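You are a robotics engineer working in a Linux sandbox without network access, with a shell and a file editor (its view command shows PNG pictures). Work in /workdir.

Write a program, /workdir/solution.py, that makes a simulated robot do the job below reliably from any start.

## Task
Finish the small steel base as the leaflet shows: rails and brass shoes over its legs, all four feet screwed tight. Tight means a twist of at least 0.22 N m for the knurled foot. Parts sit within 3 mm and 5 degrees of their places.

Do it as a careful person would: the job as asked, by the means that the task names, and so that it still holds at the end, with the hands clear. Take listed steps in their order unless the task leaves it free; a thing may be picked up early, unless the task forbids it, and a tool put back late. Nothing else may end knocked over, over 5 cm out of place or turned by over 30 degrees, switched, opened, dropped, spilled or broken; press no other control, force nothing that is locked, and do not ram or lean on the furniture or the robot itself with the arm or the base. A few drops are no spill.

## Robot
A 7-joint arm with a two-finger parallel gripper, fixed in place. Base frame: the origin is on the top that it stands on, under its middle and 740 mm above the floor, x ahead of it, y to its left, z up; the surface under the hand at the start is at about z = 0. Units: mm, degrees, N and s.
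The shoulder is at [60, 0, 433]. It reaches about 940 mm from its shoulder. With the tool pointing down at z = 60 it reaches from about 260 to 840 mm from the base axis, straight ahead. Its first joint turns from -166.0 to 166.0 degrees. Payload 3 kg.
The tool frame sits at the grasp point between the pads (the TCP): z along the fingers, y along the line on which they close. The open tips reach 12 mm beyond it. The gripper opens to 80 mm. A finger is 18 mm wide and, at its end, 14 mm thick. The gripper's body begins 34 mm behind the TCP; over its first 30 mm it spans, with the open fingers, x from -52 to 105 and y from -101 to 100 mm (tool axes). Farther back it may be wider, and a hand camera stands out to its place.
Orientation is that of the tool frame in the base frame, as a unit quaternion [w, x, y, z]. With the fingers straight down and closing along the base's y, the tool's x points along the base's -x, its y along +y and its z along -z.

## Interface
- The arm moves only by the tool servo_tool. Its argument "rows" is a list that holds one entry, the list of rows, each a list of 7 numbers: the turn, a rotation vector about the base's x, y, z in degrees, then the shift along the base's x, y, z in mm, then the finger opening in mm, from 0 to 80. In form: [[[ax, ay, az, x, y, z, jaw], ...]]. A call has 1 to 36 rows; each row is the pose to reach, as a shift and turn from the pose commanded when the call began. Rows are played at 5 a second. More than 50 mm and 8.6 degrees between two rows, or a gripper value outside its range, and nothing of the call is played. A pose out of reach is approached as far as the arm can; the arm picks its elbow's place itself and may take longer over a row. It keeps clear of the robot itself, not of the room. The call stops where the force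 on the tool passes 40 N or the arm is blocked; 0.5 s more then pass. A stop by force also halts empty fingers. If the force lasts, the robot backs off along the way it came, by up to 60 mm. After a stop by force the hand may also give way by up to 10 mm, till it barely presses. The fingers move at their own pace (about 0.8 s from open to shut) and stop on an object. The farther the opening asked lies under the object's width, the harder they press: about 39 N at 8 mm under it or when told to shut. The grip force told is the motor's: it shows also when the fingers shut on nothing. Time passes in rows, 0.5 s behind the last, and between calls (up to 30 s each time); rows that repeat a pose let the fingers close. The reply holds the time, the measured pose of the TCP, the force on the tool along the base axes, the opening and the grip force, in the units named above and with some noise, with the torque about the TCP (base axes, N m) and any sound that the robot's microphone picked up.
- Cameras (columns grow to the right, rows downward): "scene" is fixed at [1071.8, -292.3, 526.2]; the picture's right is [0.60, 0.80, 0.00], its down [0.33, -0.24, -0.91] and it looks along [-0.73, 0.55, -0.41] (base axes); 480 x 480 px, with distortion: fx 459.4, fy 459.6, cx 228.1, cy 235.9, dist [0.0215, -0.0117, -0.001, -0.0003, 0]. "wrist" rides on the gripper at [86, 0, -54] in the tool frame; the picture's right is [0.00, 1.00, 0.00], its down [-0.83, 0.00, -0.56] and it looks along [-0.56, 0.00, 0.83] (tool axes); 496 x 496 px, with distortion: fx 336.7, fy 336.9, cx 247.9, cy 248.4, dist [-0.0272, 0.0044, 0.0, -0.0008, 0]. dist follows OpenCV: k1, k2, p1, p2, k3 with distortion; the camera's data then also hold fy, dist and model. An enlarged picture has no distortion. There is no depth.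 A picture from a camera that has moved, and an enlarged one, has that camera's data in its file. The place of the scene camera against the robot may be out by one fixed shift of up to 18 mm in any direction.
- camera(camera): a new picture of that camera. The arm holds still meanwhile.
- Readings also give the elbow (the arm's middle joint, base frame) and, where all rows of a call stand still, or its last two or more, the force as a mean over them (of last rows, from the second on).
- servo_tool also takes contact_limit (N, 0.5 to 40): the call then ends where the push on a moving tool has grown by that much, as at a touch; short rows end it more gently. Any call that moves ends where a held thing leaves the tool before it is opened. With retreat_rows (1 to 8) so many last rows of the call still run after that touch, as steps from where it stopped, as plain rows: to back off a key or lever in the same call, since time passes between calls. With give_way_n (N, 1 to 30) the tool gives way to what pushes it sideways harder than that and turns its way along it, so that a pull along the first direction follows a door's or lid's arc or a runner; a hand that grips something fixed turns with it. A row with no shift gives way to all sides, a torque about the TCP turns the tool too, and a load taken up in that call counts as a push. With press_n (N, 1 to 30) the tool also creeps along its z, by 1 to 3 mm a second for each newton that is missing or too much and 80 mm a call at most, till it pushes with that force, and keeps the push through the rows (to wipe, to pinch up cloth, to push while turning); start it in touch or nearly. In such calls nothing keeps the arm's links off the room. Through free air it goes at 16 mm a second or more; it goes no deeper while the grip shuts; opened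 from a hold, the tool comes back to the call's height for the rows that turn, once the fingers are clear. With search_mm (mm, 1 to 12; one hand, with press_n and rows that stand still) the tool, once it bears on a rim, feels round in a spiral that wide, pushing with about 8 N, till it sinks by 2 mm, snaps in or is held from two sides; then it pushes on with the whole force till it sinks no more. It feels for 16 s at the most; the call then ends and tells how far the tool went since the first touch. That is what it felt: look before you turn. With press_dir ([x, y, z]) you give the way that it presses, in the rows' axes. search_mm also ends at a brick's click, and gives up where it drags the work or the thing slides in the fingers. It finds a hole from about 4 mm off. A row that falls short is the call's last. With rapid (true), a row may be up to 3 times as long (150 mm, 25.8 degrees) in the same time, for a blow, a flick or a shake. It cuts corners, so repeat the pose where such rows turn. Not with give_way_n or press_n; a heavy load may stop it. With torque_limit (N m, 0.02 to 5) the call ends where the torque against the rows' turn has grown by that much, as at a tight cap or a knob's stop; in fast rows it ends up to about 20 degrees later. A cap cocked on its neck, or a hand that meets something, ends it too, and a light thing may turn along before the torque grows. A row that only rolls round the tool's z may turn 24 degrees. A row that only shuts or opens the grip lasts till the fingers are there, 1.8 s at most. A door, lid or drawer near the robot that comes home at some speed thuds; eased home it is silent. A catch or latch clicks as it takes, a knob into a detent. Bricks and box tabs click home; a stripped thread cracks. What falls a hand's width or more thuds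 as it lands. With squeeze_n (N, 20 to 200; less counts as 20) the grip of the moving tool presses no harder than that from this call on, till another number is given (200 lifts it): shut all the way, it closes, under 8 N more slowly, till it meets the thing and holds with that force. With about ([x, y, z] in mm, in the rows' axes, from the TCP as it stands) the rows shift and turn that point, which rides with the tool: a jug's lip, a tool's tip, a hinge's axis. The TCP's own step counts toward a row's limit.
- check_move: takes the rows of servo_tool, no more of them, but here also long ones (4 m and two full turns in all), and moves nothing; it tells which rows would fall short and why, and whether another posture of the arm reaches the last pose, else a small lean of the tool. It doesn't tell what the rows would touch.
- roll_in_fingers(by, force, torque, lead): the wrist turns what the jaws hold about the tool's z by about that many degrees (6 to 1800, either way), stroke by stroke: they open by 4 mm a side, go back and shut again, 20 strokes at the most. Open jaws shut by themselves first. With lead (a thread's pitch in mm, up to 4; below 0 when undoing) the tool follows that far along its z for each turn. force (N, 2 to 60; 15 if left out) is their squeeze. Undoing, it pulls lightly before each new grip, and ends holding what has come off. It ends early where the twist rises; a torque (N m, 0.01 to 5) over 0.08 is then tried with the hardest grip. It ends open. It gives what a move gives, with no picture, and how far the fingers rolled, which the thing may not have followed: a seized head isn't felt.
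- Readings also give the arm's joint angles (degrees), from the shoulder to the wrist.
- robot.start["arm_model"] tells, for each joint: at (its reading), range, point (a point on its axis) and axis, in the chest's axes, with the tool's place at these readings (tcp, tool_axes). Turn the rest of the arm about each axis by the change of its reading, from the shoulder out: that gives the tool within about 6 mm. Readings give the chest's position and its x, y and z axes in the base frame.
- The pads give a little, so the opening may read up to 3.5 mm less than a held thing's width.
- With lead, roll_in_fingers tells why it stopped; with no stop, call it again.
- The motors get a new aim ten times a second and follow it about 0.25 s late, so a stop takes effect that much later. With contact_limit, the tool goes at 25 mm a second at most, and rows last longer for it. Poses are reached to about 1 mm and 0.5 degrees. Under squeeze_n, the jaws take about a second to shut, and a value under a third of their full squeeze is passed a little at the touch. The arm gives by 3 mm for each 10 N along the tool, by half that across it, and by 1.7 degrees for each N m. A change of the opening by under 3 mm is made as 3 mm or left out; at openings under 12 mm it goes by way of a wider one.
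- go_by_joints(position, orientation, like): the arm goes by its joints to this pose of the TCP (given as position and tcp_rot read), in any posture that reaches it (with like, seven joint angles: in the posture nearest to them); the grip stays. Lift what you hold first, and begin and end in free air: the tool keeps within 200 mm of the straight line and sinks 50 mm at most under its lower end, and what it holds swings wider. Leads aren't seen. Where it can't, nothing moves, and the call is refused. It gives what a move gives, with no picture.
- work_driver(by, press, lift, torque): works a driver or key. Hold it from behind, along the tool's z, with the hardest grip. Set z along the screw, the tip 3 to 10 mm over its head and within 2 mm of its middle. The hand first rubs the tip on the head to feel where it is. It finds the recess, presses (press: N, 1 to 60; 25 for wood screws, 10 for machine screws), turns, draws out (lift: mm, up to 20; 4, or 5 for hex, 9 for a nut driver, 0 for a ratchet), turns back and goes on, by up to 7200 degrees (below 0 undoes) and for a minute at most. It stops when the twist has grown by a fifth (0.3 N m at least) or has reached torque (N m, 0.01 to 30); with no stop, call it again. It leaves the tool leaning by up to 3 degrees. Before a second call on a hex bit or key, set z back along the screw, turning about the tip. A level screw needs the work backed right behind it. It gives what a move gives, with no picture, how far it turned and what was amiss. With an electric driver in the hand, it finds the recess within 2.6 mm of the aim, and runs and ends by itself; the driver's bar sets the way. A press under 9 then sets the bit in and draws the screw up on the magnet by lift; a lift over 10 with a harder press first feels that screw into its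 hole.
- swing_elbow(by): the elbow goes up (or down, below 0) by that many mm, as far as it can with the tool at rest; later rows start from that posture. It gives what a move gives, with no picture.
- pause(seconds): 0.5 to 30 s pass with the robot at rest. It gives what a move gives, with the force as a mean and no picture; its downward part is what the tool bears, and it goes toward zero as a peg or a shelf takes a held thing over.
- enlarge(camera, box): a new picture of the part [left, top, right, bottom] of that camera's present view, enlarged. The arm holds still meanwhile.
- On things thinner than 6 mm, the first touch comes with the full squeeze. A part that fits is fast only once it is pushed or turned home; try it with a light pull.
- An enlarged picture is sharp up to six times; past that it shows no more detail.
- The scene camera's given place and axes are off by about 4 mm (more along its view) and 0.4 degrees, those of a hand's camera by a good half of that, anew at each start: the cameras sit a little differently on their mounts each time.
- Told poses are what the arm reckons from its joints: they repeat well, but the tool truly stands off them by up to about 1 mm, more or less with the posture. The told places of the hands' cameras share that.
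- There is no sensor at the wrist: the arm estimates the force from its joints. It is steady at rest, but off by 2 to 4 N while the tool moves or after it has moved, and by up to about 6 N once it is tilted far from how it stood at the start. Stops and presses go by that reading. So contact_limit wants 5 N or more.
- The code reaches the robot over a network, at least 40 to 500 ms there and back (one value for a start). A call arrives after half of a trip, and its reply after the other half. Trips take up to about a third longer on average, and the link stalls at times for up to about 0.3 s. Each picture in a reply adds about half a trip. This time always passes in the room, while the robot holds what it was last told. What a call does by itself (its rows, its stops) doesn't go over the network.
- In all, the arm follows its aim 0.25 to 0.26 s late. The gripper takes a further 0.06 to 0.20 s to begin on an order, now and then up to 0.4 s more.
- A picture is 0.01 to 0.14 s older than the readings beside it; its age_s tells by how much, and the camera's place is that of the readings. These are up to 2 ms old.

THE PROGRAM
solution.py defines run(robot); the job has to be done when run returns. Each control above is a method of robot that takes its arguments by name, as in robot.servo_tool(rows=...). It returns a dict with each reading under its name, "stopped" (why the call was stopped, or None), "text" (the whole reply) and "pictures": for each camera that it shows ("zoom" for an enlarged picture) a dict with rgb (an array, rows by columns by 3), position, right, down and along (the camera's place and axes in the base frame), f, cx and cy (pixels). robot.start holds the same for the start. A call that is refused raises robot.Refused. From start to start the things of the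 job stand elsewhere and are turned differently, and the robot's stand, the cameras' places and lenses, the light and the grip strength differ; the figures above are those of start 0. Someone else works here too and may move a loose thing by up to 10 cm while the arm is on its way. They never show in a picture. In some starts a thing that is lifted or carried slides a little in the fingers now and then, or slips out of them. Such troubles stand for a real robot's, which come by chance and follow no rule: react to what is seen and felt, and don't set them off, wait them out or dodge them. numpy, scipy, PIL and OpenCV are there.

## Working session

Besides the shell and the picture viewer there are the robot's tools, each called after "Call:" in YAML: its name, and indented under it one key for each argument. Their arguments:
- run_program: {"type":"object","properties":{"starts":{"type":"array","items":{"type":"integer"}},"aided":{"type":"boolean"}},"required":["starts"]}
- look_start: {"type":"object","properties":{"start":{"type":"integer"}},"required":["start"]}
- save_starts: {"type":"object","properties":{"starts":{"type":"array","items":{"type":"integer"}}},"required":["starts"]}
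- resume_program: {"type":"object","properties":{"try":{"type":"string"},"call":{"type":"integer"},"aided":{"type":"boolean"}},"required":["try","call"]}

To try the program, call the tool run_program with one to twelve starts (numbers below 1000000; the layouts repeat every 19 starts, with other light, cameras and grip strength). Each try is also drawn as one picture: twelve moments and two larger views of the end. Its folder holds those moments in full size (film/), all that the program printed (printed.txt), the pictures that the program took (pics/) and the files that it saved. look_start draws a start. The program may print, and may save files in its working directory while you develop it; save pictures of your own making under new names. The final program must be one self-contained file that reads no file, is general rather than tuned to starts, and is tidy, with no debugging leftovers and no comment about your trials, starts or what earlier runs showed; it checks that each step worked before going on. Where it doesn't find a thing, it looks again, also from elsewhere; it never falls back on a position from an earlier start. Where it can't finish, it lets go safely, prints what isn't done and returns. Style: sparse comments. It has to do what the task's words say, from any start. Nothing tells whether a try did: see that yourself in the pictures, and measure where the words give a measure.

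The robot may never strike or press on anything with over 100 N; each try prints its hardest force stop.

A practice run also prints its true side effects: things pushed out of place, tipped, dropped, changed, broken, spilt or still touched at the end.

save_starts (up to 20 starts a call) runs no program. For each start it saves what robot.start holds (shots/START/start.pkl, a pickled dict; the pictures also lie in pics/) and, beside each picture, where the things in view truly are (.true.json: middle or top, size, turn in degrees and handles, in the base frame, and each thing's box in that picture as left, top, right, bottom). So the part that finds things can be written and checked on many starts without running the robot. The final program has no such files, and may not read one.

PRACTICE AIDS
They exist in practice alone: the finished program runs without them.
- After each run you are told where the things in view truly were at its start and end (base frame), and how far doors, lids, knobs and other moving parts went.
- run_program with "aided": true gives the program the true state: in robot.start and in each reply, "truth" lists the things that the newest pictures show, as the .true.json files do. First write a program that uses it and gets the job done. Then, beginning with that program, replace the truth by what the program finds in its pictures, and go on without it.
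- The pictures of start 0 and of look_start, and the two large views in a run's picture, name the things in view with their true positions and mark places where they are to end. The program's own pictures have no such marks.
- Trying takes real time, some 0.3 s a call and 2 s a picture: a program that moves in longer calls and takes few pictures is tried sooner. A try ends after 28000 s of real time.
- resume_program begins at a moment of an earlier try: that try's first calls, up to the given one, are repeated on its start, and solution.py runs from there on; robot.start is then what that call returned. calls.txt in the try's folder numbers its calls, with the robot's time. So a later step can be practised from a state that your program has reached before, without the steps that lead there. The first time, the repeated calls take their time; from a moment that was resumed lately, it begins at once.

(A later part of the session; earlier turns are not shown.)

```bash
cd /workdir/dev; cat p5_job.py
```

```text
# ---------------------------------------------------------------- the job

ENTRY = {LONG: 60.0, SHORT: 46.0, SHOE: 32.0, FOOT: 15.0}  # height over its slot at which a part meets the leg
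EMPTY = 9.0  # shut fingers that are open less than this hold nothing
THREAD, STROKE, SQUEEZE = 6.0, 150.0, 28.0  # at this squeeze the pads slip on a foot only once it is tight


class Job:
    def __init__(self, robot):
        self.arm = Arm(robot)
        self.setbacks = Trouble, robot.Refused, ValueError, cv2.error  # the last two: a view with nothing in it to fit
        self.eyes = Eyes(self.arm)
        self.room = Room(self.eyes)
        self.planner = Planner(self.arm, self.room)
        self.held, self.grip, self.aimed, self.tight = None, None, None, set()
        self.sides = itertools.cycle((0, 180, 20, 160))  # a second look at a part is from elsewhere
        self.early = 7  # moves left for clearing the base's surroundings before the first rail
        scene = View(robot.start["pictures"]["scene"])
        self.bench, self.front = scene.ground(120) * [1, 1, 0], scene.eye

    def go(self, pose, jaw=None, rest=4, then=()):
        """Through free air to a pose, in a posture from which the arm can go on along then."""
        arm, held = self.arm, self.held and Part(self.held.kind, self.grip.inv()).skin(14)
        route = arm.spare(pose) > -5 and self.planner.route(pose, then, max(arm.opening, jaw or 0), self.room.solids(self.held), held)
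        if not route:
            raise Blocked("no free way for the hand was found")
        path, swing, onward = route
        if swing:
            arm.play(path, jaw)
            arm.swing(*swing)
            path = onward
        arm.play(path + [pose] * rest, jaw)
        if rest > 2:
            arm.trim()

    def overlook(self, point):
        """Takes the camera high over the point, or as near to that as the arm has room. Tells whether it got there."""
        arm, (radius, way, *_) = self.arm, self.arm.polar(Pose(point))
        for radius in np.clip(radius, 340, 680) + np.arange(0, 160, 30):
            point = arm.unpolar(np.r_[radius, np.clip(way, -115, 115), np.zeros(5)]).p
            with contextlib.suppress(Blocked):
                self.go(self.eyes.post(point, bearing(point - arm.shoulder) + 180, 34, 780, 0), jaw=80)
                return True
        return False

    def survey(self, *kinds):
        """Looks over the table from one place after another till all parts of these kinds are known."""
        spots = [(0, -130), (-250, -90), (250, -90), (0, -340), (0, 30), (-330, -330), (330, -330)]
        for n, (x, y) in enumerate(spots):
            if self.overlook(self.room.base([x, y, 0])):
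                self.room.scan(0.6 if n else 1.0)
                if not any(self.room.missing(kind) > 0 for kind in kinds):
                    return

    def fix_base(self, pairs):
        """Takes the base's pose from points in its frame and where they were seen."""
        own, seen = (np.array(p) for p in zip(*pairs))
        R, a, b = self.room.base.R, own - own.mean(0), seen - seen.mean(0)
        if len(own) > 1:
            R = rz(np.degrees(np.arctan2(np.cross(a, b)[:, 2].sum(), (a * b)[:, :2].sum())))
        if np.abs(R.apply(a) - b)[:, :2].max() > 4:
            return False
        self.room.base = Pose(seen.mean(0) - R.apply(own.mean(0)), R)
        return True

    def find_base(self):
        room, before = self.room, self.room.base
        kind, z = BASE, 22
        rails = [SLOTS[k][i] for k, i in room.filled if k is LONG]
        if rails:
            edges = join(*((slot(LONG.edges[0]), LONG.edges[1]) for slot in rails))
            kind, z = Kind("base", BASE.size, edges, yaws=before.yaw + np.arange(-45, 46, 3), least=0.3, apart=40), 94
        centre = self.bench if before is None else before.p
        for shift in ((0, 0), (-110, 0), (0, 150), (0, -150), (140, 0)):
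            if not self.overlook(centre + rz(bearing(centre)).apply([*shift, 0])):
                continue
            view = self.eyes.wide()
            for pose in Plan(view, view.ground(z), 520, 2.0, STAND + view.fingers).peaks(kind)[:2]:
                backward = pose.axis(1) @ (self.front - pose.p) > 0 if before is None else pose.axis(0) @ before.axis(0) < 0
                room.base = Pose([*pose.p[:2], LEG_TOP], pose.R * rz(180 * backward))
                if room.fit_rails(self.eyes.zoom(room.base(LEGS - 40 * UP), 40)) if rails else self.fit_rings(view):
                    return
                room.base = before
        raise Trouble("the base wasn't found")

    def fit_rings(self, view):
        legs = [leg for leg in LEGS if not hidden(view.eye, self.room.base(leg)[None], view.fingers, 4)[0]]
        pairs = [(leg, self.eyes.spot(RING, self.room.base(leg), 14)) for leg in legs]
        pairs = [(leg, found[0]) for leg, found in pairs if found]
        return len(pairs) >= 3 and self.fix_base(pairs)

    def sight(self, kind, point, R, twice=True):
        """Measures a round thing with the hand turned by R: from two sides, so that errors of the camera's place cancel."""
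        solids, camera = self.room.solids(self.held), self.eyes.expected(spin(R))
        held = self.held and Part(self.held.kind, self.grip.inv())
        rim, skin, options = point + circle(kind.size[0] / 2 + 4, z=1.5, n=8)[0], held and held.skin(14), []
        for u, v in itertools.product((0, -0.3, 0.3, -0.55, 0.55), (-0.55, -0.35, -0.15, 0.05)):
            ray = camera.axes @ [u, v, 1] / norm([u, v, 1])
            for distance in (130, 160, 195, 240) if slant(-ray) < 56 else ():
                pose = Pose(point - ray * distance - camera.eye, R)
                near = fingers(self.arm.opening, pose) + (Part(held.kind, pose * held.pose).solids() if held else [])
                if (self.arm.spare(pose) > 5 and not hidden(pose.p + camera.eye, rim, near, 2).any()
                        and not hidden(pose.p + camera.eye, rim + UP * 2, solids, 0).any()
                        and self.planner.clearance([pose], self.arm.opening, solids, skin) > 15):
                    options.append((distance / 8 + slant(-ray) / 3 + 10 * abs(u), ray, pose))
                    break
        lines = []
        while options and len(lines) < 1 + twice:
            option = min(options, key=lambda o: o[0] + sum(2 * max(28 - np.degrees(norm(o[1] - r)), 0) for _, r in lines))
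            options = [o for o in options if norm(o[1] - option[1]) > 0.25]
            self.go(option[2])
            found = self.eyes.spot(kind, point, 8) or (None if lines else self.eyes.spot(kind, point, 30))
            if found:
                point = found[0]
                lines.append((found[1].eye, (point - found[1].eye) / norm(point - found[1].eye)))
        if not lines and R.apply([1, 0, 0])[2] < -0.3:
            return self.sight(kind, point, R * ry(20), twice)
        if not lines:
            raise Missing(f"the {kind.name} wasn't seen")
        across = [np.eye(3) - np.outer(ray, ray) for _, ray in lines]
        return np.linalg.solve(sum(across) + 0.001 * np.eye(3), sum(a @ eye for a, (eye, _) in zip(across, lines)) + 0.001 * point)

    def examine(self, part):
        """Looks at a fallen part from nearby: at a shoe's end, at a foot's side. From above their poses look alike."""
        solids, axis = self.room.solids(part), bearing(part.pose.axis(2)) + 90 * (part.kind is FOOT) + next(self.sides)
        views = itertools.product((0.1, 0.3), ((0, 38), (14, 22), (34, 0)), (280, 420), (0, 180), (0, 30, -30))
        for screened, (tilt, slope), distance, turn, aside in views:
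            pose = self.eyes.post(part.middle, axis + turn + aside, tilt, distance, slope)
            if hidden(pose(self.arm.camera.p), part.skin(15), solids).mean() < screened and self.planner.descend([pose], 80, solids):
                with contextlib.suppress(Blocked):
                    self.go(pose, jaw=80)
                    break
        else:
            self.overlook(part.middle)
        part = self.room.review(part)
        if part:
            part.examined = True

    def check_grip(self):
        """Looks at how the part lies in the fingers now. Tells whether it was made out."""
        part, arm = self.held, self.arm
        if arm.opening < EMPTY:
            raise Trouble(f"the {part.kind.name} isn't in the fingers")
        view = self.eyes.wide() if part.kind in RAILS else self.eyes.zoom((arm.at * self.grip.inv())([0, 0, -17]), 36)
        part.pose = arm.at * self.grip.inv()
        share, pose = fit_held(view, part.kind, part.pose, arm.at, () if part.kind in RAILS else self.room.solids(part))
        note('grip', round(share, 2), (arm.at.inv() * pose * self.grip).p, round(slant(part.pose.R.inv().apply(pose.axis(2))), 1))  # DBG
        if share > part.kind.sure - 0.04:
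            part.pose, self.grip = pose, pose.inv() * arm.at
        return share > part.kind.sure - 0.04

    def take(self, grasp):
        """Shuts the fingers on a part. Gives the tool's pose, or None where the grasp has to be planned anew."""
        arm, room, planner, part = self.arm, self.room, self.planner, grasp.part
        note('PICK', part.kind.name, part.middle.round(0), round(part.lean), 'grip', grasp.grip.p.round(0), 'tilt', round(slant(-(part.pose * grasp.grip).axis(2))), 'jaw', grasp.jaw, 'lifts', len(grasp.lifts))  # DBG
        planned = part.pose * grasp.grip
        way = planner.approach(planned)
        onward = straight(*way, *(m * planned for m in grasp.lifts))
        self.go(way[0], jaw=grasp.jaw, then=onward)
        if not arm.can_follow(onward):
            planner.refused.append(planned)
            return None
        view = self.eyes.wide()
        for other in room.loose:
            skin = other.skin(12)
            if other is not part and gap(planned(finger_skin(grasp.jaw)), other.solids()) < 12 and view.shows(skin).mean() > 0.3:
                room.locate(other, view)
        if not room.locate(part, view):
            if part.kind in RAILS:
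                room.loose.remove(part)
            elif room.review(part):
                return None
            planner.refused.append(planned)
            raise Trouble(f"the {part.kind.name} isn't where it was")
        poses = [Pose(part.pose(grasp.grip.p), planned.R)] if grasp.tows else [hold[1] for hold in planner.holds(part)]
        pose = min(poses, key=lambda p: norm(p.p - planned.p) + angle(p.R, planned.R))
        way = planner.approach(pose)
        if planner.clearance(way[1:], grasp.jaw, room.solids(part)) < 3.8:
            note('no room')  # DBG
            return None
        if arm.feel(*way[1:], limit=7) and norm(arm.at.p - pose.p) > 2.5 and arm.feel(pose, limit=6):
            if norm(arm.at.p - pose.p) > 3:
                planner.refused.append(planned)
                arm.move(*way[-2::-1], mm=15)
                raise Trouble(f"the fingers met something on the way to the {part.kind.name}")
        arm.grip(0, squeeze_n=200)
        note('shut', arm.opening)  # DBG
        if not (grasp.width - 6 if grasp.square else EMPTY) < arm.opening < grasp.width + 2.5:
            arm.grip(grasp.jaw)
            arm.move(*way[-2::-1], mm=15)
            raise Trouble(f"the fingers missed the {part.kind.name}")
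        return pose

    def pick(self, grasp):
        part, pose = grasp.part, self.take(grasp)
        if pose:
            self.held, self.grip = part, part.pose.inv() * self.arm.at
            self.arm.move(*(m * pose for m in grasp.lifts), mm=18, deg=4, rest=2)
            if grasp.square:
                self.check_grip()
        return bool(pose)

    def tow(self, part):
        """Slides a part to a better place. Tells whether there was a way to try."""
        arm, grasp = self.arm, self.planner.tow(part)
        pose = grasp and self.take(grasp)
        if pose:
            arm.move(*(m * pose for m in grasp.lifts), mm=8, deg=2, rest=1)
            part.pose = grasp.lifts[-1] * grasp.lifts[0].inv() * part.pose
            arm.grip(grasp.jaw)
            arm.move(*self.planner.approach(arm.goal)[-2::-1], mm=15)
            self.survey(part.kind)
        return bool(grasp)

    def let_go(self, jaw=0):
        arm, jaw, self.held = self.arm, max(round(self.arm.opening + 12), jaw), None
        if arm.grip(jaw, may_stop=True):
            arm.grip(jaw)
        arm.move(arm.goal + UP * 85, mm=18, rest=3)

    def set_down(self, *leans, **wishes):
        """Puts the held part on bare table, at the first of these leans that can be had."""
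        part = self.held
        for lean, wishes in [(leans[0], wishes)] + [(lean, dict(handy=False)) for lean in (*leans, None)]:
            pose = self.planner.berth(part, self.grip, lean, **wishes)
            if pose:
                break
        else:
            raise Trouble(f"there is no room to put the {part.kind.name} down")
        note('SET DOWN', lean, pose.p.round(0))  # DBG
        self.go(pose + UP * 60, rest=2, then=straight(pose + UP * 60, pose))
        self.arm.move(pose + UP * 18, mm=15)
        for limit in (5, 6, 8):
            if self.arm.at.p[2] > pose.p[2] + 3:
                self.arm.feel(pose + UP * -2, limit=limit)
        part.pose = pose * self.grip.inv()
        if lean == TIPPING:
            part.pose = part.kind.lying(part.middle, bearing(part.pose.axis(2)), *part.kind.rests[1])
        self.let_go(0 if part.kind in RAILS else 62)

    def sink(self, seat, entry, enough):
        """Lowers the held part to this pose, circling a little where it catches. Tells whether it got near enough."""
        arm, goal, lowest, stalls = self.arm, seat * self.grip, np.inf, 0
        while stalls < 4:
            arm.feel(goal, limit=6 if stalls < 2 else 9, mm=1.5 if self.held.kind is FOOT else 4.0)
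            height = arm.at.p[2] - goal.p[2]
            note('sink', round(height, 1), (arm.at.p - goal.p)[:2])  # DBG
            if height < enough:
                return True
            stalls, lowest, entered = 0 if height < lowest - 2.5 else stalls + 1, min(lowest, height), height < entry - 7
            if entered:
                goal = Pose([*arm.at.p[:2], goal.p[2]], goal.R)
            if stalls in (1, 3):
                centre, radius = goal + UP * (height - 1.5), 1.5 if entered else 2.8
                arm.play([centre + rz(1200 * s).apply([radius * np.sin(np.pi * s), 0, 0]) for s in np.linspace(0, 1, 34)],
                         may_stop=True)
        return False

    def marks(self, kind, i, turn, grip):
        """What can be measured to find this slot, the nearest first: its kind and its place in the base's frame."""
        if kind in RAILS:
            slot = SLOTS[kind][i] * spin(rz(turn))
            return [(RING, slot([s * (kind.size[0] / 2 - 28), 0, 0]) * [1, 1, 0]) for s in np.array([1, -1]) * np.sign(grip.axis(0)[0])]
        return [(BORE, SLOTS[SHOE][k].p) if (SHOE, k) in self.room.filled else (RING, LEGS[k])
                for k in (i, *(k for k in (3 - i, i ^ 1, i ^ 2) if (FOOT, k) not in self.room.filled))]

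    def aim(self, kind, grip):
        """Chooses the slot for a part held so and, unless that was just done, measures the base there.

        Gives the slot's number, the part's pose in it, and the nearest mark.
        """
        room, found = self.room, self.planner.seat(kind, grip, kind.size[1] + 10, self.aimed)
        if not found:
            raise Trouble(f"the {kind.name} can't be fitted as it lies in the fingers")
        i, turn = found[1]
        slot, marks = SLOTS[kind][i] * spin(rz(turn)), self.marks(kind, i, turn, grip)
        if self.aimed != (i, turn):
            (mark, own), R = marks[0], (room.base * slot * grip).R
            pairs = [(own, self.sight(mark, room.base(own), R))]
            shift = pairs[0][1] - room.base(own)
            if len(marks) > 1 and (kind in RAILS or norm(shift[:2]) > 3.5):
                pairs.append((marks[1][1], self.sight(marks[1][0], room.base(marks[1][1]) + shift, R, False)))
            note('SLOT', i, turn, [(seen - room.base(own)).round(1) for own, seen in pairs])  # DBG
            if not self.fix_base(pairs):
                raise Trouble("the legs aren't where they were")
            self.fix_base(pairs[:1])
            self.aimed = i, turn
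        return i, room.base * slot, marks[0]

    def install(self):
        part, kind, arm, room = self.held, self.held.kind, self.arm, self.room
        for attempt in range(4):
            i, seat, (mark, own) = self.aim(kind, self.grip)
            over, self.aimed = (seat + UP * (ENTRY[kind] + 28)) * self.grip, None
            self.go(over, then=straight(over, seat * self.grip))
            found = self.eyes.spot(mark, room.base(own), 6)
            note('mark', kind.name, found and (found[0] - room.base(own)).round(1))  # DBG
            if not attempt and not (found and norm(found[0] - room.base(own)) < 3):
                continue
            if not self.check_grip():
                raise Trouble(f"the {kind.name} wasn't made out in the fingers")
            if kind is FOOT:
                seat = Pose(seat.p, Rot.align_vectors([UP], [part.pose.axis(2)])[0] * part.pose.R)
            arm.move((seat + UP * (ENTRY[kind] + 5)) * self.grip, mm=5, deg=1.5, rest=2, squeeze_n=24 if kind is FOOT else 200)
            note('over', (seat.inv() * arm.at * self.grip.inv()).p, round(wrap((arm.at * self.grip.inv()).yaw - seat.yaw), 2))  # DBG
            rest, enough = (THREAD + 1.5, 1.5) if kind is FOOT else (0.5, 4.5)  # a foot finds its thread by itself
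            home = self.sink(seat + UP * rest, ENTRY[kind] - rest, enough)
            if home and kind not in RAILS:
                self.check_grip()
                note('entered', round(part.pose.p[2] - seat.p[2], 1), round(part.lean, 1))  # DBG
                height = part.pose.p[2] - seat.p[2]
                home = height < 14 if kind is SHOE else height < THREAD + 5.5 and part.lean < 12
            if home:
                self.let_go()
                room.loose.remove(part)
                if kind is FOOT:
                    room.filled.add((kind, i))
                elif not self.seated(kind, i):
                    room.dropped = True
                    raise Trouble(f"the {kind.name} wasn't seen in its place")
                return
            arm.move(arm.goal + UP * (seat.p[2] + ENTRY[kind] + 25 - (arm.at * self.grip.inv()).p[2]), mm=5, rest=2)
            self.check_grip()
        raise Trouble(f"the {kind.name} didn't go onto its leg")

    def seated(self, kind, i):
        """Looks whether a part sits in this slot, and notes it."""
        there = self.foot_height(i) is not None if kind is FOOT else self.room.holds(kind, i)
        if there:
            self.room.filled.add((kind, i))
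        return there

    def hand_over(self, kind, i, roll):
        return tool(bearing(self.room.slot(kind, i).p - self.arm.shoulder) + roll)

    def foot_height(self, i):
        """Measures how far over its slot a foot stands, and the base by it. None where there is no foot."""
        slot = self.room.slot(FOOT, i)
        try:
            top = self.sight(HEAD, slot.p + UP * THREAD / 2, self.hand_over(FOOT, i, 45))
        except Missing:
            return None
        height = top[2] - slot.p[2]
        note('foot', i, top - slot.p)  # DBG
        if not -4 < height < THREAD + 9:
            return None
        self.fix_base([(SLOTS[FOOT][i].p + UP * height, top)])
        return height

    def screw(self, i):
        """Turns a foot that stands in its leg till it is down and tight."""
        arm, room, firm = self.arm, self.room, False
        for _ in range(5):
            height = self.foot_height(i)
            if height is None:
                room.filled.discard((FOOT, i))
                raise Trouble("the foot wasn't seen in its leg")
            if firm and height < 2.5:
                self.tight.add(i)
                return
            grasp = Pose(room.slot(FOOT, i).p + UP * max(height - 9.5, -3.5), self.hand_over(FOOT, i, 45))
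            ends = [Pose(grasp.p - UP * s * 0.26, rz(-s * STROKE / 2) * grasp.R) for s in (-1, 1)]
            self.go(grasp + UP * 35, jaw=50, then=straight(grasp + UP * 35, grasp, *ends))
            if arm.feel(grasp, limit=7) and arm.at.p[2] > grasp.p[2] + 3 and arm.feel(grasp, limit=7):
                raise Trouble("the fingers met something on the way to the foot")
            if firm:
                self.strokes(*ends[::-1], 4)
            firm = self.strokes(*ends, 26)
            arm.grip(50)
            arm.move(arm.goal + UP * 45, mm=15)
        raise Trouble("a foot didn't get tight")

    def strokes(self, start, end, most):
        """Turns the foot stroke by stroke, in short ones once it resists. Tells whether it kept on resisting."""
        arm, free, twists = self.arm, [], []
        for _ in range(most):
            turns = int(angle(arm.goal.R, start.R) / 22) + 1
            arm.play([arm.goal] * 2 + [blend(arm.goal, start, (t + 1) / turns) for t in range(turns)], jaw=48)
            free.append(arm.twist)
            arm.grip(0, squeeze_n=SQUEEZE)
            if not 30 < arm.opening < 40:
                raise Trouble("the fingers missed the foot")
            for k in range(0, 10, 2):
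                arm.play([blend(start, end, (k + t) / 10) for t in (1, 2)])
                twists.append(arm.twist)
                if k and len(free) > 2 and np.mean(twists[-3:]) - np.mean(free) > 0.17:
                    break
            note('stroke', round(free[-1], 2), np.array(twists[-1 - k // 2:]), arm.opening, (arm.at.p - arm.goal.p))  # DBG
            if len(twists) >= 18 and np.mean(twists[-18:]) - np.mean(free) > 0.17:
                return True
        return False

    def shift(self, part, lean=None, **wishes):
        """Puts a part elsewhere, by default lying as it does now. Tells whether there was a way to try."""
        lean = part.rest if lean is None else lean
        found = self.planner.grasp(part, False, suits=lambda grip: self.planner.berth(part, grip, lean, **wishes))
        if found and self.pick(found[1]):
            self.set_down(lean, **wishes)
            self.survey(part.kind)
        return bool(found)

    def make_way(self, parts, **wishes):
        """Moves one of the parts to where it is easier to take, or else what is in its way."""
        parts = sorted(parts, key=lambda p: norm(p.middle - self.arm.shoulder))
        for part in parts:
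            if part.rest == 180 and (self.shift(part, TIPPING, **wishes) or self.shift(part, handy=False, away_from=part)):
                return
            if part.rest == 55 and self.shift(part, 0, **wishes) or part.rest < 180 and self.shift(part, **wishes):
                return
        cramped = list(filter(self.planner.cramped, parts))
        if any(map(self.tow, cramped)):
            return
        for part in parts:
            for other in self.planner.blockers(part):
                if self.shift(other, away_from=part, handy=False) or self.tow(other):
                    return
        if any(self.tow(part) for part in parts if part not in cramped):
            return
        self.planner.refused.clear()
        for part in parts:
            part.examined = False
        raise Trouble(f"no way was found to take the {parts[0].kind.name}")

    def advance(self, kind):
        """One step towards having all parts of the kind in place."""
        if self.room.missing(kind) > 0:
            self.survey(kind)
        if not self.room.parts(kind):
            raise Trouble(f"no loose {kind.name} was found")
        fallen = next((p for p in self.room.loose if p.kind not in RAILS and p.lean > 15 and not p.examined), None)
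        if fallen:
            return self.examine(fallen)
        shut_in = self.early and not self.room.filled and next(filter(self.planner.shut_in, self.room.loose), None)
        self.early = self.early - 1 if shut_in else 0
        if shut_in:
            return self.make_way([shut_in], away_from=Part(BASE, self.room.base))
        grasps = [g for g in map(self.planner.grasp, self.room.parts(kind)) if g]
        if not grasps:
            return self.make_way(self.room.parts(kind))
        grasp = min(grasps, key=lambda g: g[0])[1]
        self.aim(kind, grasp.grip)
        if self.pick(grasp):
            self.install()

    def empty_hand(self):
        """Puts down what is still held, and raises the hand clear."""
        arm = self.arm
        arm.play([arm.goal] * 2, may_stop=True)
        if self.held and arm.opening < EMPTY:
            self.room.loose.remove(self.held)
            self.held, self.room.dropped = None, True
        if not self.held and not arm.jaw:
            arm.grip(round(arm.opening + 12))
        up = arm.goal + UP * np.clip(250 - arm.goal.p[2], 0, 80 if arm.spare(arm.goal + UP * 80) > 0 else 25)
        solids = self.room.solids(*self.room.loose)
        ways = [straight(arm.goal, *marks, mm=8) for marks in ([up], self.planner.approach(arm.goal)[-2::-1])]
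        arm.play(max(ways, key=lambda way: min(self.planner.clearance(way, arm.opening, solids), 2)), may_stop=True)
        if self.held:
            self.held.pose = arm.at * self.grip.inv()
            self.set_down(*(tilt for tilt, _ in self.held.kind.rests), handy=False)

    def recover(self, kind):
        """After trouble: empties the hand and takes stock of the base, its slots and the loose parts."""
        self.aimed = None
        self.empty_hand()
        self.find_base()
        self.survey()
        if self.room.missing(kind) > 0:
            for i in self.room.open_slots(kind):
                self.go(Pose(self.room.slot(kind, i).p + UP * (170 if kind in RAILS else 70), self.hand_over(kind, i, 0)), jaw=80)
                self.seated(kind, i)

    def prepare(self, tries=3):
        """Finds the base, checks the hand's camera on it, and finds the parts."""
        room = self.room
        try:
            self.find_base()
            room.fixed = STAND + [Solid(*ranges, room.base * pose) for *ranges, pose in BEHIND]
            rings = sorted(room.base(LEGS), key=lambda r: abs(norm((r - self.arm.shoulder)[:2]) - 500))
            self.eyes.calibrate(rings[3 - tries], self.go)
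            self.find_base()
            self.survey(*SLOTS)
        except self.setbacks as trouble:
            if tries == 1:
                raise
            print(f"{trouble}; looking again")
            self.prepare(tries - 1)

    def work(self):
        room = self.room
        self.prepare()
        note('FOUND', [(p.kind.name[:5], *p.middle.round().astype(int).tolist(), round(p.lean)) for p in room.loose])  # DBG
        for kind in SLOTS:
            troubled = False
            for _ in range(36):
                standing = [i for k, i in room.filled if k is FOOT and i not in self.tight]
                if not standing and not room.open_slots(kind):
                    break
                try:
                    if troubled:
                        self.recover(kind)
                    troubled = False
                    if standing:
                        self.screw(standing[0])
                    elif room.open_slots(kind):
                        self.advance(kind)
                except self.setbacks as trouble:
                    print(f"{trouble}; looking again")
                    troubled = True
            if room.open_slots(kind):
                return

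    def finish(self):
        try:
            self.empty_hand()
            self.go(self.arm.above(self.arm.goal, height=380), jaw=80, rest=1)
        except self.setbacks as trouble:
            print(f"while clearing the hand: {trouble}")
        left = [f"{len(self.room.open_slots(kind))} x {kind.name} not fitted" for kind in SLOTS if self.room.open_slots(kind)]
        left += [f"{4 - len(self.tight)} x foot not screwed tight"] * (len(self.tight) < 4)
        print("Not done: " + ", ".join(left) if left else "The base is finished.")


def run(robot):
    job = Job(robot)
    try:
        job.work()
    except job.setbacks as trouble:
        print(trouble)
    finally:
        job.finish()
```

```bash
cd /workdir/dev; cat p3_room.py; cat full.sh clean.sh offall.sh; cat off.py
```

```text
# ---------------------------------------------------------------- what is where

STAND = [Solid((-190, 150), (-125, 217), (60, 100)), Solid(125, 125, (0, 60), is_round=True),
         Solid((-187, -133), (143, 197), (100, 1200), is_round=True), Solid((-100, 60), 85, (100, 520)),
         Solid((-20, 140), 80, (100, 520), is_round=True)]
BEHIND = [((-540, -55), (0, 200), (0, 320), Pose([0, 148, -LEG_TOP], Rot.from_euler("x", -31, degrees=True))),  # the leaflet
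          (1500, (0, 130), (0, 1200), Pose([0, 370, -LEG_TOP]))]  # the wall
SLOTS = {LONG: [Pose([0, s * SPAN_Y / 2, -46]) for s in (-1, 1)],
         SHORT: [Pose([s * SPAN_X / 2, 0, -32], rz(90)) for s in (-1, 1)],
         SHOE: [Pose(leg + 2.6 * UP) for leg in LEGS],
         FOOT: [Pose(leg + 22.6 * UP) for leg in LEGS]}
LEDGES = (25.0, 94.0, LEG_TOP)  # where a rail may come to lie on the base: its frame, the long rails, the legs


class Part:
    def __init__(self, kind, pose):
        self.kind, self.pose, self.examined = kind, pose, False

    @property
    def middle(self):
        return self.pose(self.kind.middle)

    @property
    def lean(self):
        return slant(self.pose.axis(2))

    @property
    def rest(self):
        return min((tilt for tilt, _ in self.kind.rests), key=lambda tilt: abs(tilt - self.lean))

    def solids(self):
        length, width, height = self.kind.size
        if self.kind is FOOT:
            return [Solid(r, r, z, self.pose, True) for r, z in ((18, (-14, 0)), (8.5, (-20, -14)), (4, (-35, -20)))]
        if self.kind is BASE:
            return [Solid(length / 2, width / 2, (-height, 23 - height), self.pose)] + [
                Solid(r, r, z, self.pose * Pose(leg)) for leg in LEGS for r, z in ((19, (-68, -60)), (12, (-height, 0)))]
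        return [Solid(length / 2, width / 2, (-height, 0), self.pose)]

    def skin(self, step=9.0):
        return np.vstack([s.skin(step) for s in self.solids()])

    def overlaps(self, solids):
        return gap(np.vstack([self.skin(), self.middle]), solids) < -4


class Room:
    """The base (its pose lies amid the tops of its legs), the filled slots, the loose parts and the bare table."""
    CELL, CORNER = 5.0, np.array([-550.0, -900.0])

    def __init__(self, eyes):
        self.eyes, self.base, self.rack, self.fixed = eyes, None, None, list(STAND)
        self.filled, self.loose, self.table, self.dropped = set(), [], np.zeros((361, 361), bool), False

    def open_slots(self, kind):
        return [i for i in range(len(SLOTS[kind])) if (kind, i) not in self.filled]

    def slot(self, kind, i):
        return self.base * SLOTS[kind][i]

    def parts(self, kind):
        return [p for p in self.loose if p.kind is kind]

    def missing(self, kind):
        return len(self.open_slots(kind)) - len(self.parts(kind))

    def solids(self, *without):
        parts = [Part(kind, pose) for kind, pose in ((BASE, self.base), (RACK, self.rack)) if pose]
        parts += [Part(kind, self.slot(kind, i)) for kind, i in self.filled]
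        return self.fixed + [s for p in parts + self.loose if p not in without for s in p.solids()]

    def racked(self, kind, point):
        """Whether this is a foot in or on the rack, against which its outline is faint."""
        return bool(kind is FOOT and self.rack and (np.abs(self.rack.inv()(point))[:2] < (130, 31)).all())

    def cells(self, points):
        return np.clip(np.rint((points[..., :2] - self.CORNER) / self.CELL), 0, len(self.table) - 1).astype(np.int32)

    def elbow_room(self, solids=()):
        """A function that tells how far points lie from anything but bare table."""
        bare = cv2.morphologyEx(self.table.astype(np.uint8), cv2.MORPH_CLOSE, np.ones((5, 5), np.uint8))
        for solid in solids:
            cv2.fillConvexPoly(bare, cv2.convexHull(self.cells(solid.skin(1e4 if not solid.is_round else 8))), 0)
        distance = cv2.distanceTransform(bare, cv2.DIST_L2, 5) * self.CELL
        return lambda points: distance.T[tuple(np.moveaxis(self.cells(points), -1, 0))]

    def fit_rails(self, view):
        """Refits the base by the rails that are on it. Tells whether they were seen."""
        def outline(eye):
            edges = []
            for kind, slot in ((kind, SLOTS[kind][i]) for kind, i in self.filled if kind in RAILS):
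                points, tangents = kind.outline(slot.inv()(eye))
                keep = ~hidden(eye, slot(points), [s for s in solids if s.middle[2] + s.extent[2] > slot.p[2] + 1])
                edges.append((slot(points[keep]), slot.R.apply(tangents[keep])))
            return join(*edges)

        solids = [s for kind, i in self.filled for s in Part(kind, SLOTS[kind][i]).solids()]
        solids += [Solid(14, 14, (-60, 0), Pose(leg)) for leg in LEGS]
        share, pose = fit(view, outline, self.base, (4, 4, 0, 0, 0, 2), (6, 3, 1.5), give=1.0)
        note('fit_rails', round(share, 2), pose.p, round(pose.yaw, 1))  # DBG
        if share > 0.5:
            self.base = pose
        return share > 0.5

    def holds(self, kind, i):
        """Whether the outline and the tint of a rail or shoe are seen in this slot."""
        slot = self.slot(kind, i)
        view = self.eyes.zoom(Part(kind, slot).skin(30), 18)
        solids = [s for s in self.solids() if s.middle[2] + s.extent[2] > slot.p[2] + 1] + view.fingers
        solids += [Solid(15, 15, (-60, 0), self.base * Pose(leg)) for leg in LEGS if kind in RAILS]
        plan = Plan(view, slot(kind.middle), kind.size[0] / 2 + 45, 0.8, solids)
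        poses = [fit(view, kind.outline, start, (2, 2, 3, 0.3, 0.3, 1.5), (2.5, 1.2, 0.6), solids)[1]
                 for start in (slot, plan.align(kind, slot, 8)[1])]
        share, pose = best_of((support(view, kind.outline, pose, solids, 0.6).mean(), pose) for pose in poses)
        face = pose(kind.face)
        face = face[view.shows(face) & ~hidden(view.eye, face, solids)]
        if share < 0.55 or not len(face):
            note('height', kind.name, i, round(share, 2))  # DBG
            return False
        tint = self.eyes.tint(kind, view, face)
        note('height', kind.name, i, round(share, 2), round(tint, 2), pose.p - slot.p)  # DBG
        return tint > 0.42 and pose.p[2] - slot.p[2] < 3.5

    def locate(self, part, view):
        """Refits a part that lies about where it was. Tells whether it is there, as far as it is in view."""
        kind, solids, upward = part.kind, self.solids(part), np.abs(part.pose.R.inv().apply(UP))
        plan = Plan(view, part.middle, kind.size[0] / 2 + 45, 0.8, solids + view.fingers)
        flat = kind is not FOOT and upward.max() > 0.9999
        slack = (*(3 - 2.2 * upward), *(3 * upward if flat else (3, 3, 3 * (kind is not FOOT))))
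        give, least = 0.6 + kind.rough, kind.sure - 0.1 * self.racked(kind, part.middle)
        fits = [fit(view, kind.outline, start, slack, (2.5, 1.2, 0.6), solids, give)
                for start in (part.pose, plan.align(kind, part.pose, 9)[1])]
        share, pose = best_of(fits)
        note('locate', part.kind.name, round(share, 2), (pose.p - part.pose.p).round(1), round(support(view, kind.outline, fits[0][1], solids, give, 1.0).min(), 2))  # DBG
        if share > least:
            part.pose = pose
        return share > least or support(view, kind.outline, fits[0][1], solids, give, unseen=1.0).min() > least + 0.1

    def identify(self, kind, pose, *without):
        """Takes a closer look at what may be a part, and finds how it lies. Gives the part or None."""
        solids, middle, fits = self.solids(*without), pose(kind.middle), []
        view = self.eyes.zoom(Part(kind, pose).skin(1e4), 30)
        plan, ray = Plan(view, middle, kind.size[0] / 2 + 40, 1.0, solids + view.fingers), middle - view.eye
        racked = self.racked(kind, middle)
        floor = min((0, *LEDGES), key=lambda z: abs(z + 7 - middle[2])) * (kind in RAILS)
        for tilt, height in kind.rests:
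            height += floor + racked * (RACK.size[2] if tilt else 4.3)
            at = view.eye + ray * (height - view.eye[2]) / ray[2]
            yaws = (pose.yaw + np.arange(-3, 4) if kind in RAILS else range(0, 360, 15) if 0 < tilt < 180 else
                    range(0, 90, 10) if kind is SHOE else [0])
            aligned = sorted((plan.align(kind, kind.lying(at, yaw, tilt, height), 16) for yaw in yaws), key=lambda a: -a[0])
            starts = [start for _, start in aligned[:3 if 0 < tilt < 180 else 1]]
            for start in starts + [kind.lying(at, pose.yaw, 0, height)] * (kind is FOOT and not tilt):
                upward = np.abs(start.R.inv().apply(UP))
                slack = (*(3 - 2.2 * upward), *((4, 4, 0) if kind is FOOT else 4 * upward))
                share, found = fit(view, kind.outline, start, slack, (2.5, 1.2, 0.7), solids, 0.7 + kind.rough / 2)
                if kind in RAILS and share < 0.65:
                    loosely = fit(view, kind.outline, start, (10, 8, 15, 6, 8, 3), (8, 4, 2, 1.2), solids, 0.7)
                    share, found = best_of([(share, found), (loosely[0] - 0.12, loosely[1])])
                seen = len(visible(view, kind.outline, found, solids)[0]) / len(kind.outline(found.inv()(view.eye))[0])
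                share -= max(0.6 - seen, 0) + (0.08 if tilt else -0.15 * racked)
                if kind is FOOT:
                    share -= 0.2 * foot_doubt(view, found) + max(abs(slant(found.axis(2)) - tilt) - 4, 0) / 100
                fits.append((share, Part(kind, found)))
        share, part = best_of(fits)
        note('identify', kind.name, np.round([f[0] for f in fits], 2), part.middle.round(0), round(part.lean))  # DBG
        return part if share > max(kind.sure, 0.52) else None

    def review(self, part):
        """Finds anew how a part lies, or drops it where it isn't seen. Gives it as it is now, or None."""
        again = self.identify(part.kind, part.pose, part)
        self.loose.remove(part)
        self.loose += [again] if again else []
        return again

    def scan(self, ease=1.0):
        """From high up: drops the parts that are gone and adds those that are new."""
        view = self.eyes.wide()
        centre = view.ground(0)
        near = Plan(view, centre, 330, 3, self.solids() + view.fingers)
        table = self.eyes.wood = np.median(tones(near.rgb)[near.seen], axis=0)

        def peaks(kind, ease=1.0, middle=centre, half=520):
            plan = Plan(view, middle + UP * kind.size[2], half, kind.step, self.solids(*self.loose) + view.fingers)
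            return plan.peaks(kind, table, ease)

        def add(kind, found, tries):
            for guess in (Part(kind, pose) for pose in found):
                known = [s for p in self.loose if p.kind is kind or p.kind not in RAILS for s in p.solids()]
                known += [s for k, i in self.filled for s in Part(k, self.slot(k, i)).solids()]
                if tries and self.missing(kind) > 0 and not guess.overlaps(known + STAND):
                    tries -= 1
                    part = self.identify(kind, guess.pose)
                    if part and not part.overlaps(known):
                        self.loose.append(part)

        if self.rack is None:
            self.rack = next(iter(peaks(RACK)), None)
        for kind in filter(self.open_slots, SLOTS):
            found = peaks(kind, ease)
            for part in self.parts(kind):
                skin = part.skin(30)
                in_sight = view.shows(skin, 10) & ~hidden(view.eye, skin, self.solids(*self.loose) + view.fingers)
                stays = part.lean < 15 and any(
                    norm((p.p - part.pose.p)[:2]) < 4 and (kind is FOOT or abs(wrap(p.yaw - part.pose.yaw, 90)) < 8)
                    for p in found)
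                if not stays and in_sight.mean() > 0.6 and not (part.examined and self.locate(part, self.eyes.zoom(skin, 30))):
                    self.review(part)
            add(kind, found, 2 + 2 * self.missing(kind))
            for z in LEDGES * (kind in RAILS and self.dropped):
                if self.missing(kind) > 0:
                    add(kind, peaks(kind, 0.6, np.r_[self.base.p[:2], z], 340), 1)
        whole = Plan(view, [*(self.CORNER + 900), 0], 900, self.CELL, view.fingers)
        light, red, blue = np.moveaxis(tones(whole.rgb) - table, -1, 0)
        wood = (np.abs(red) < 0.07) & (np.abs(blue + 0.03) < 0.1) & (light > -1.1) & (light < 0.4)
        self.table |= whole.seen & (wood | whole.shade(self.solids()))


#!/bin/bash
cd /workdir/dev; ./mk.sh p0_head.py p1_vision.py p2_arm.py p3_room.py p4_plan.py p5_job.py "$@"
#!/bin/bash
cd /workdir/dev; cat p0_head.py p1_vision.py p2_arm.py p3_room.py p4_plan.py p5_job.py | grep -v '# DBG' > ../solution.py; python3 -m py_compile ../solution.py; grep -n "note(" ../solution.py; python3 -m pyflakes ../solution.py 2>/dev/null; wc -l ../solution.py
#!/bin/bash
cd /workdir/dev; export OMP_NUM_THREADS=1 OPENBLAS_NUM_THREADS=1; (python3 off.py 0 1 2 3 4 5 6 7 8 > o1.txt & python3 off.py 9 10 11 12 13 14 15 16 17 18 > o2.txt; wait); cat o1.txt o2.txt | cut -c1-330
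# offline planner test on true layouts
from ds import *
import maps,sys,time
g=lib('p0_head.py','p1_vision.py','p2_arm.py','p3_room.py','p4_plan.py','p5_job.py'); g['note']=lambda *a:None; globals().update(g)
np.set_printoptions(suppress=True,linewidth=200,precision=0)
class R:
    Refused=KeyError
    def __init__(s,n): s.start=pickle.load(open(f'/workdir/shots/{n}/start.pkl','rb'))
def world(s):
    job=Job(R(s)); room=job.room; b=BASES[s]; room.base=Pose([b[0],b[1],140],rz(b[2])); room.fixed+=[Solid(*r,room.base*p) for *r,p in BEHIND]; room.rack=room.base*Pose([213,-166,-121])
    ij=np.stack(np.meshgrid(np.arange(361),np.arange(361)),-1)*5+room.CORNER; q=room.base.inv()(np.c_[ij.reshape(-1,2),np.zeros(361*361)]).reshape(361,361,3)
    room.table=(q[...,1]>-420)&(q[...,1]<300)&(np.abs(q[...,0])<650)&~((q[...,1]>153)&(q[...,0]<-90))
    for t in maps.truth(s):
        K={'long':LONG,'shor':SHORT,'bras':SHOE,'knur':FOOT}.get(t['name'][:4])
        if K:
            tilt=t['tilt']; P=Pose(np.array(t['centre'])-UP*.4*(K is FOOT),rz(t['yaw'])*ry(tilt))*Pose([0,0,K.size[2]/2])
            p=Part(K,P)
            if all(norm(p.middle-o.middle)>10 for o in room.loose): room.loose.append(p)
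    if s==18: room.loose+=[Part(SHOE,Pose([177,188,34.6],rz(25))),Part(FOOT,Pose([175,90,35]))]
    return job
def dry(job):
    room=job.room; pl=job.planner; out=[]
    def pick(G):
        job.held,job.grip=G.part,G.grip; K=G.part.kind
        out.append(f"{K.name[:2]}/t{slant(-(G.part.pose*G.grip).axis(2)):.0f}{'j%d'%(G.jaw-G.width) if G.jaw-G.width<13 else ''}{'L' if len(G.lifts)>2 else ''}"); return True
    def install():
        K=job.held.kind; c,(i,_)=pl.seat(K,job.grip,K.size[1]+10); room.filled.add((K,i)); room.loose.remove(job.held); job.held=None
        if c>8: out.append(f'seat{c:.0f}')
    def set_down(lean,**w):
        p=job.held; m=p.middle; T=pl.berth(p,job.grip,lean,**w); p.pose=T*job.grip.inv(); job.held=None
        if lean==TIPPING: p.pose=p.kind.lying(p.middle,bearing(p.pose.axis(2)),*p.kind.rests[1])
        out.append(f"MOVE{lean} {m[:2]}>{p.middle[:2]}")
    def tow(p):
        G=pl.tow(p)
        if G: pose=p.pose*G.grip; m,y=p.middle,p.pose.yaw; p.pose=G.lifts[-1]*G.lifts[0].inv()*p.pose; out.append(f"TOW t{slant(-pose.axis(2)):.0f} sp{job.arm.spare(pose):.0f} {(p.middle-m)[:2]} {wrap(p.pose.yaw-y):.0f}")
        return bool(G)
    job.pick,job.set_down,job.tow,job.install,job.survey,job.aim=pick,set_down,tow,install,lambda *k:None,lambda *k:None
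    job.examine=lambda p:setattr(p,'examined',True)
    for K in SLOTS:
        for n in range(18):
            if not(room.parts(K) and room.open_slots(K)): break
            t0=time.time()
            try: job.advance(K)
            except Trouble as e: out.append(f"FAIL {e} {[p.middle for p in room.parts(K)]}"); break
            finally:
                if time.time()-t0>15: out.append(f"[{time.time()-t0:.0f}s]")
        else: out.append('LOOP')
    return ' '.join(out).replace('. ',' ').replace('.]',']')
if __name__=='__main__':
    for s in map(int,sys.argv[1:]): print(s,dry(world(s)),flush=True)
```

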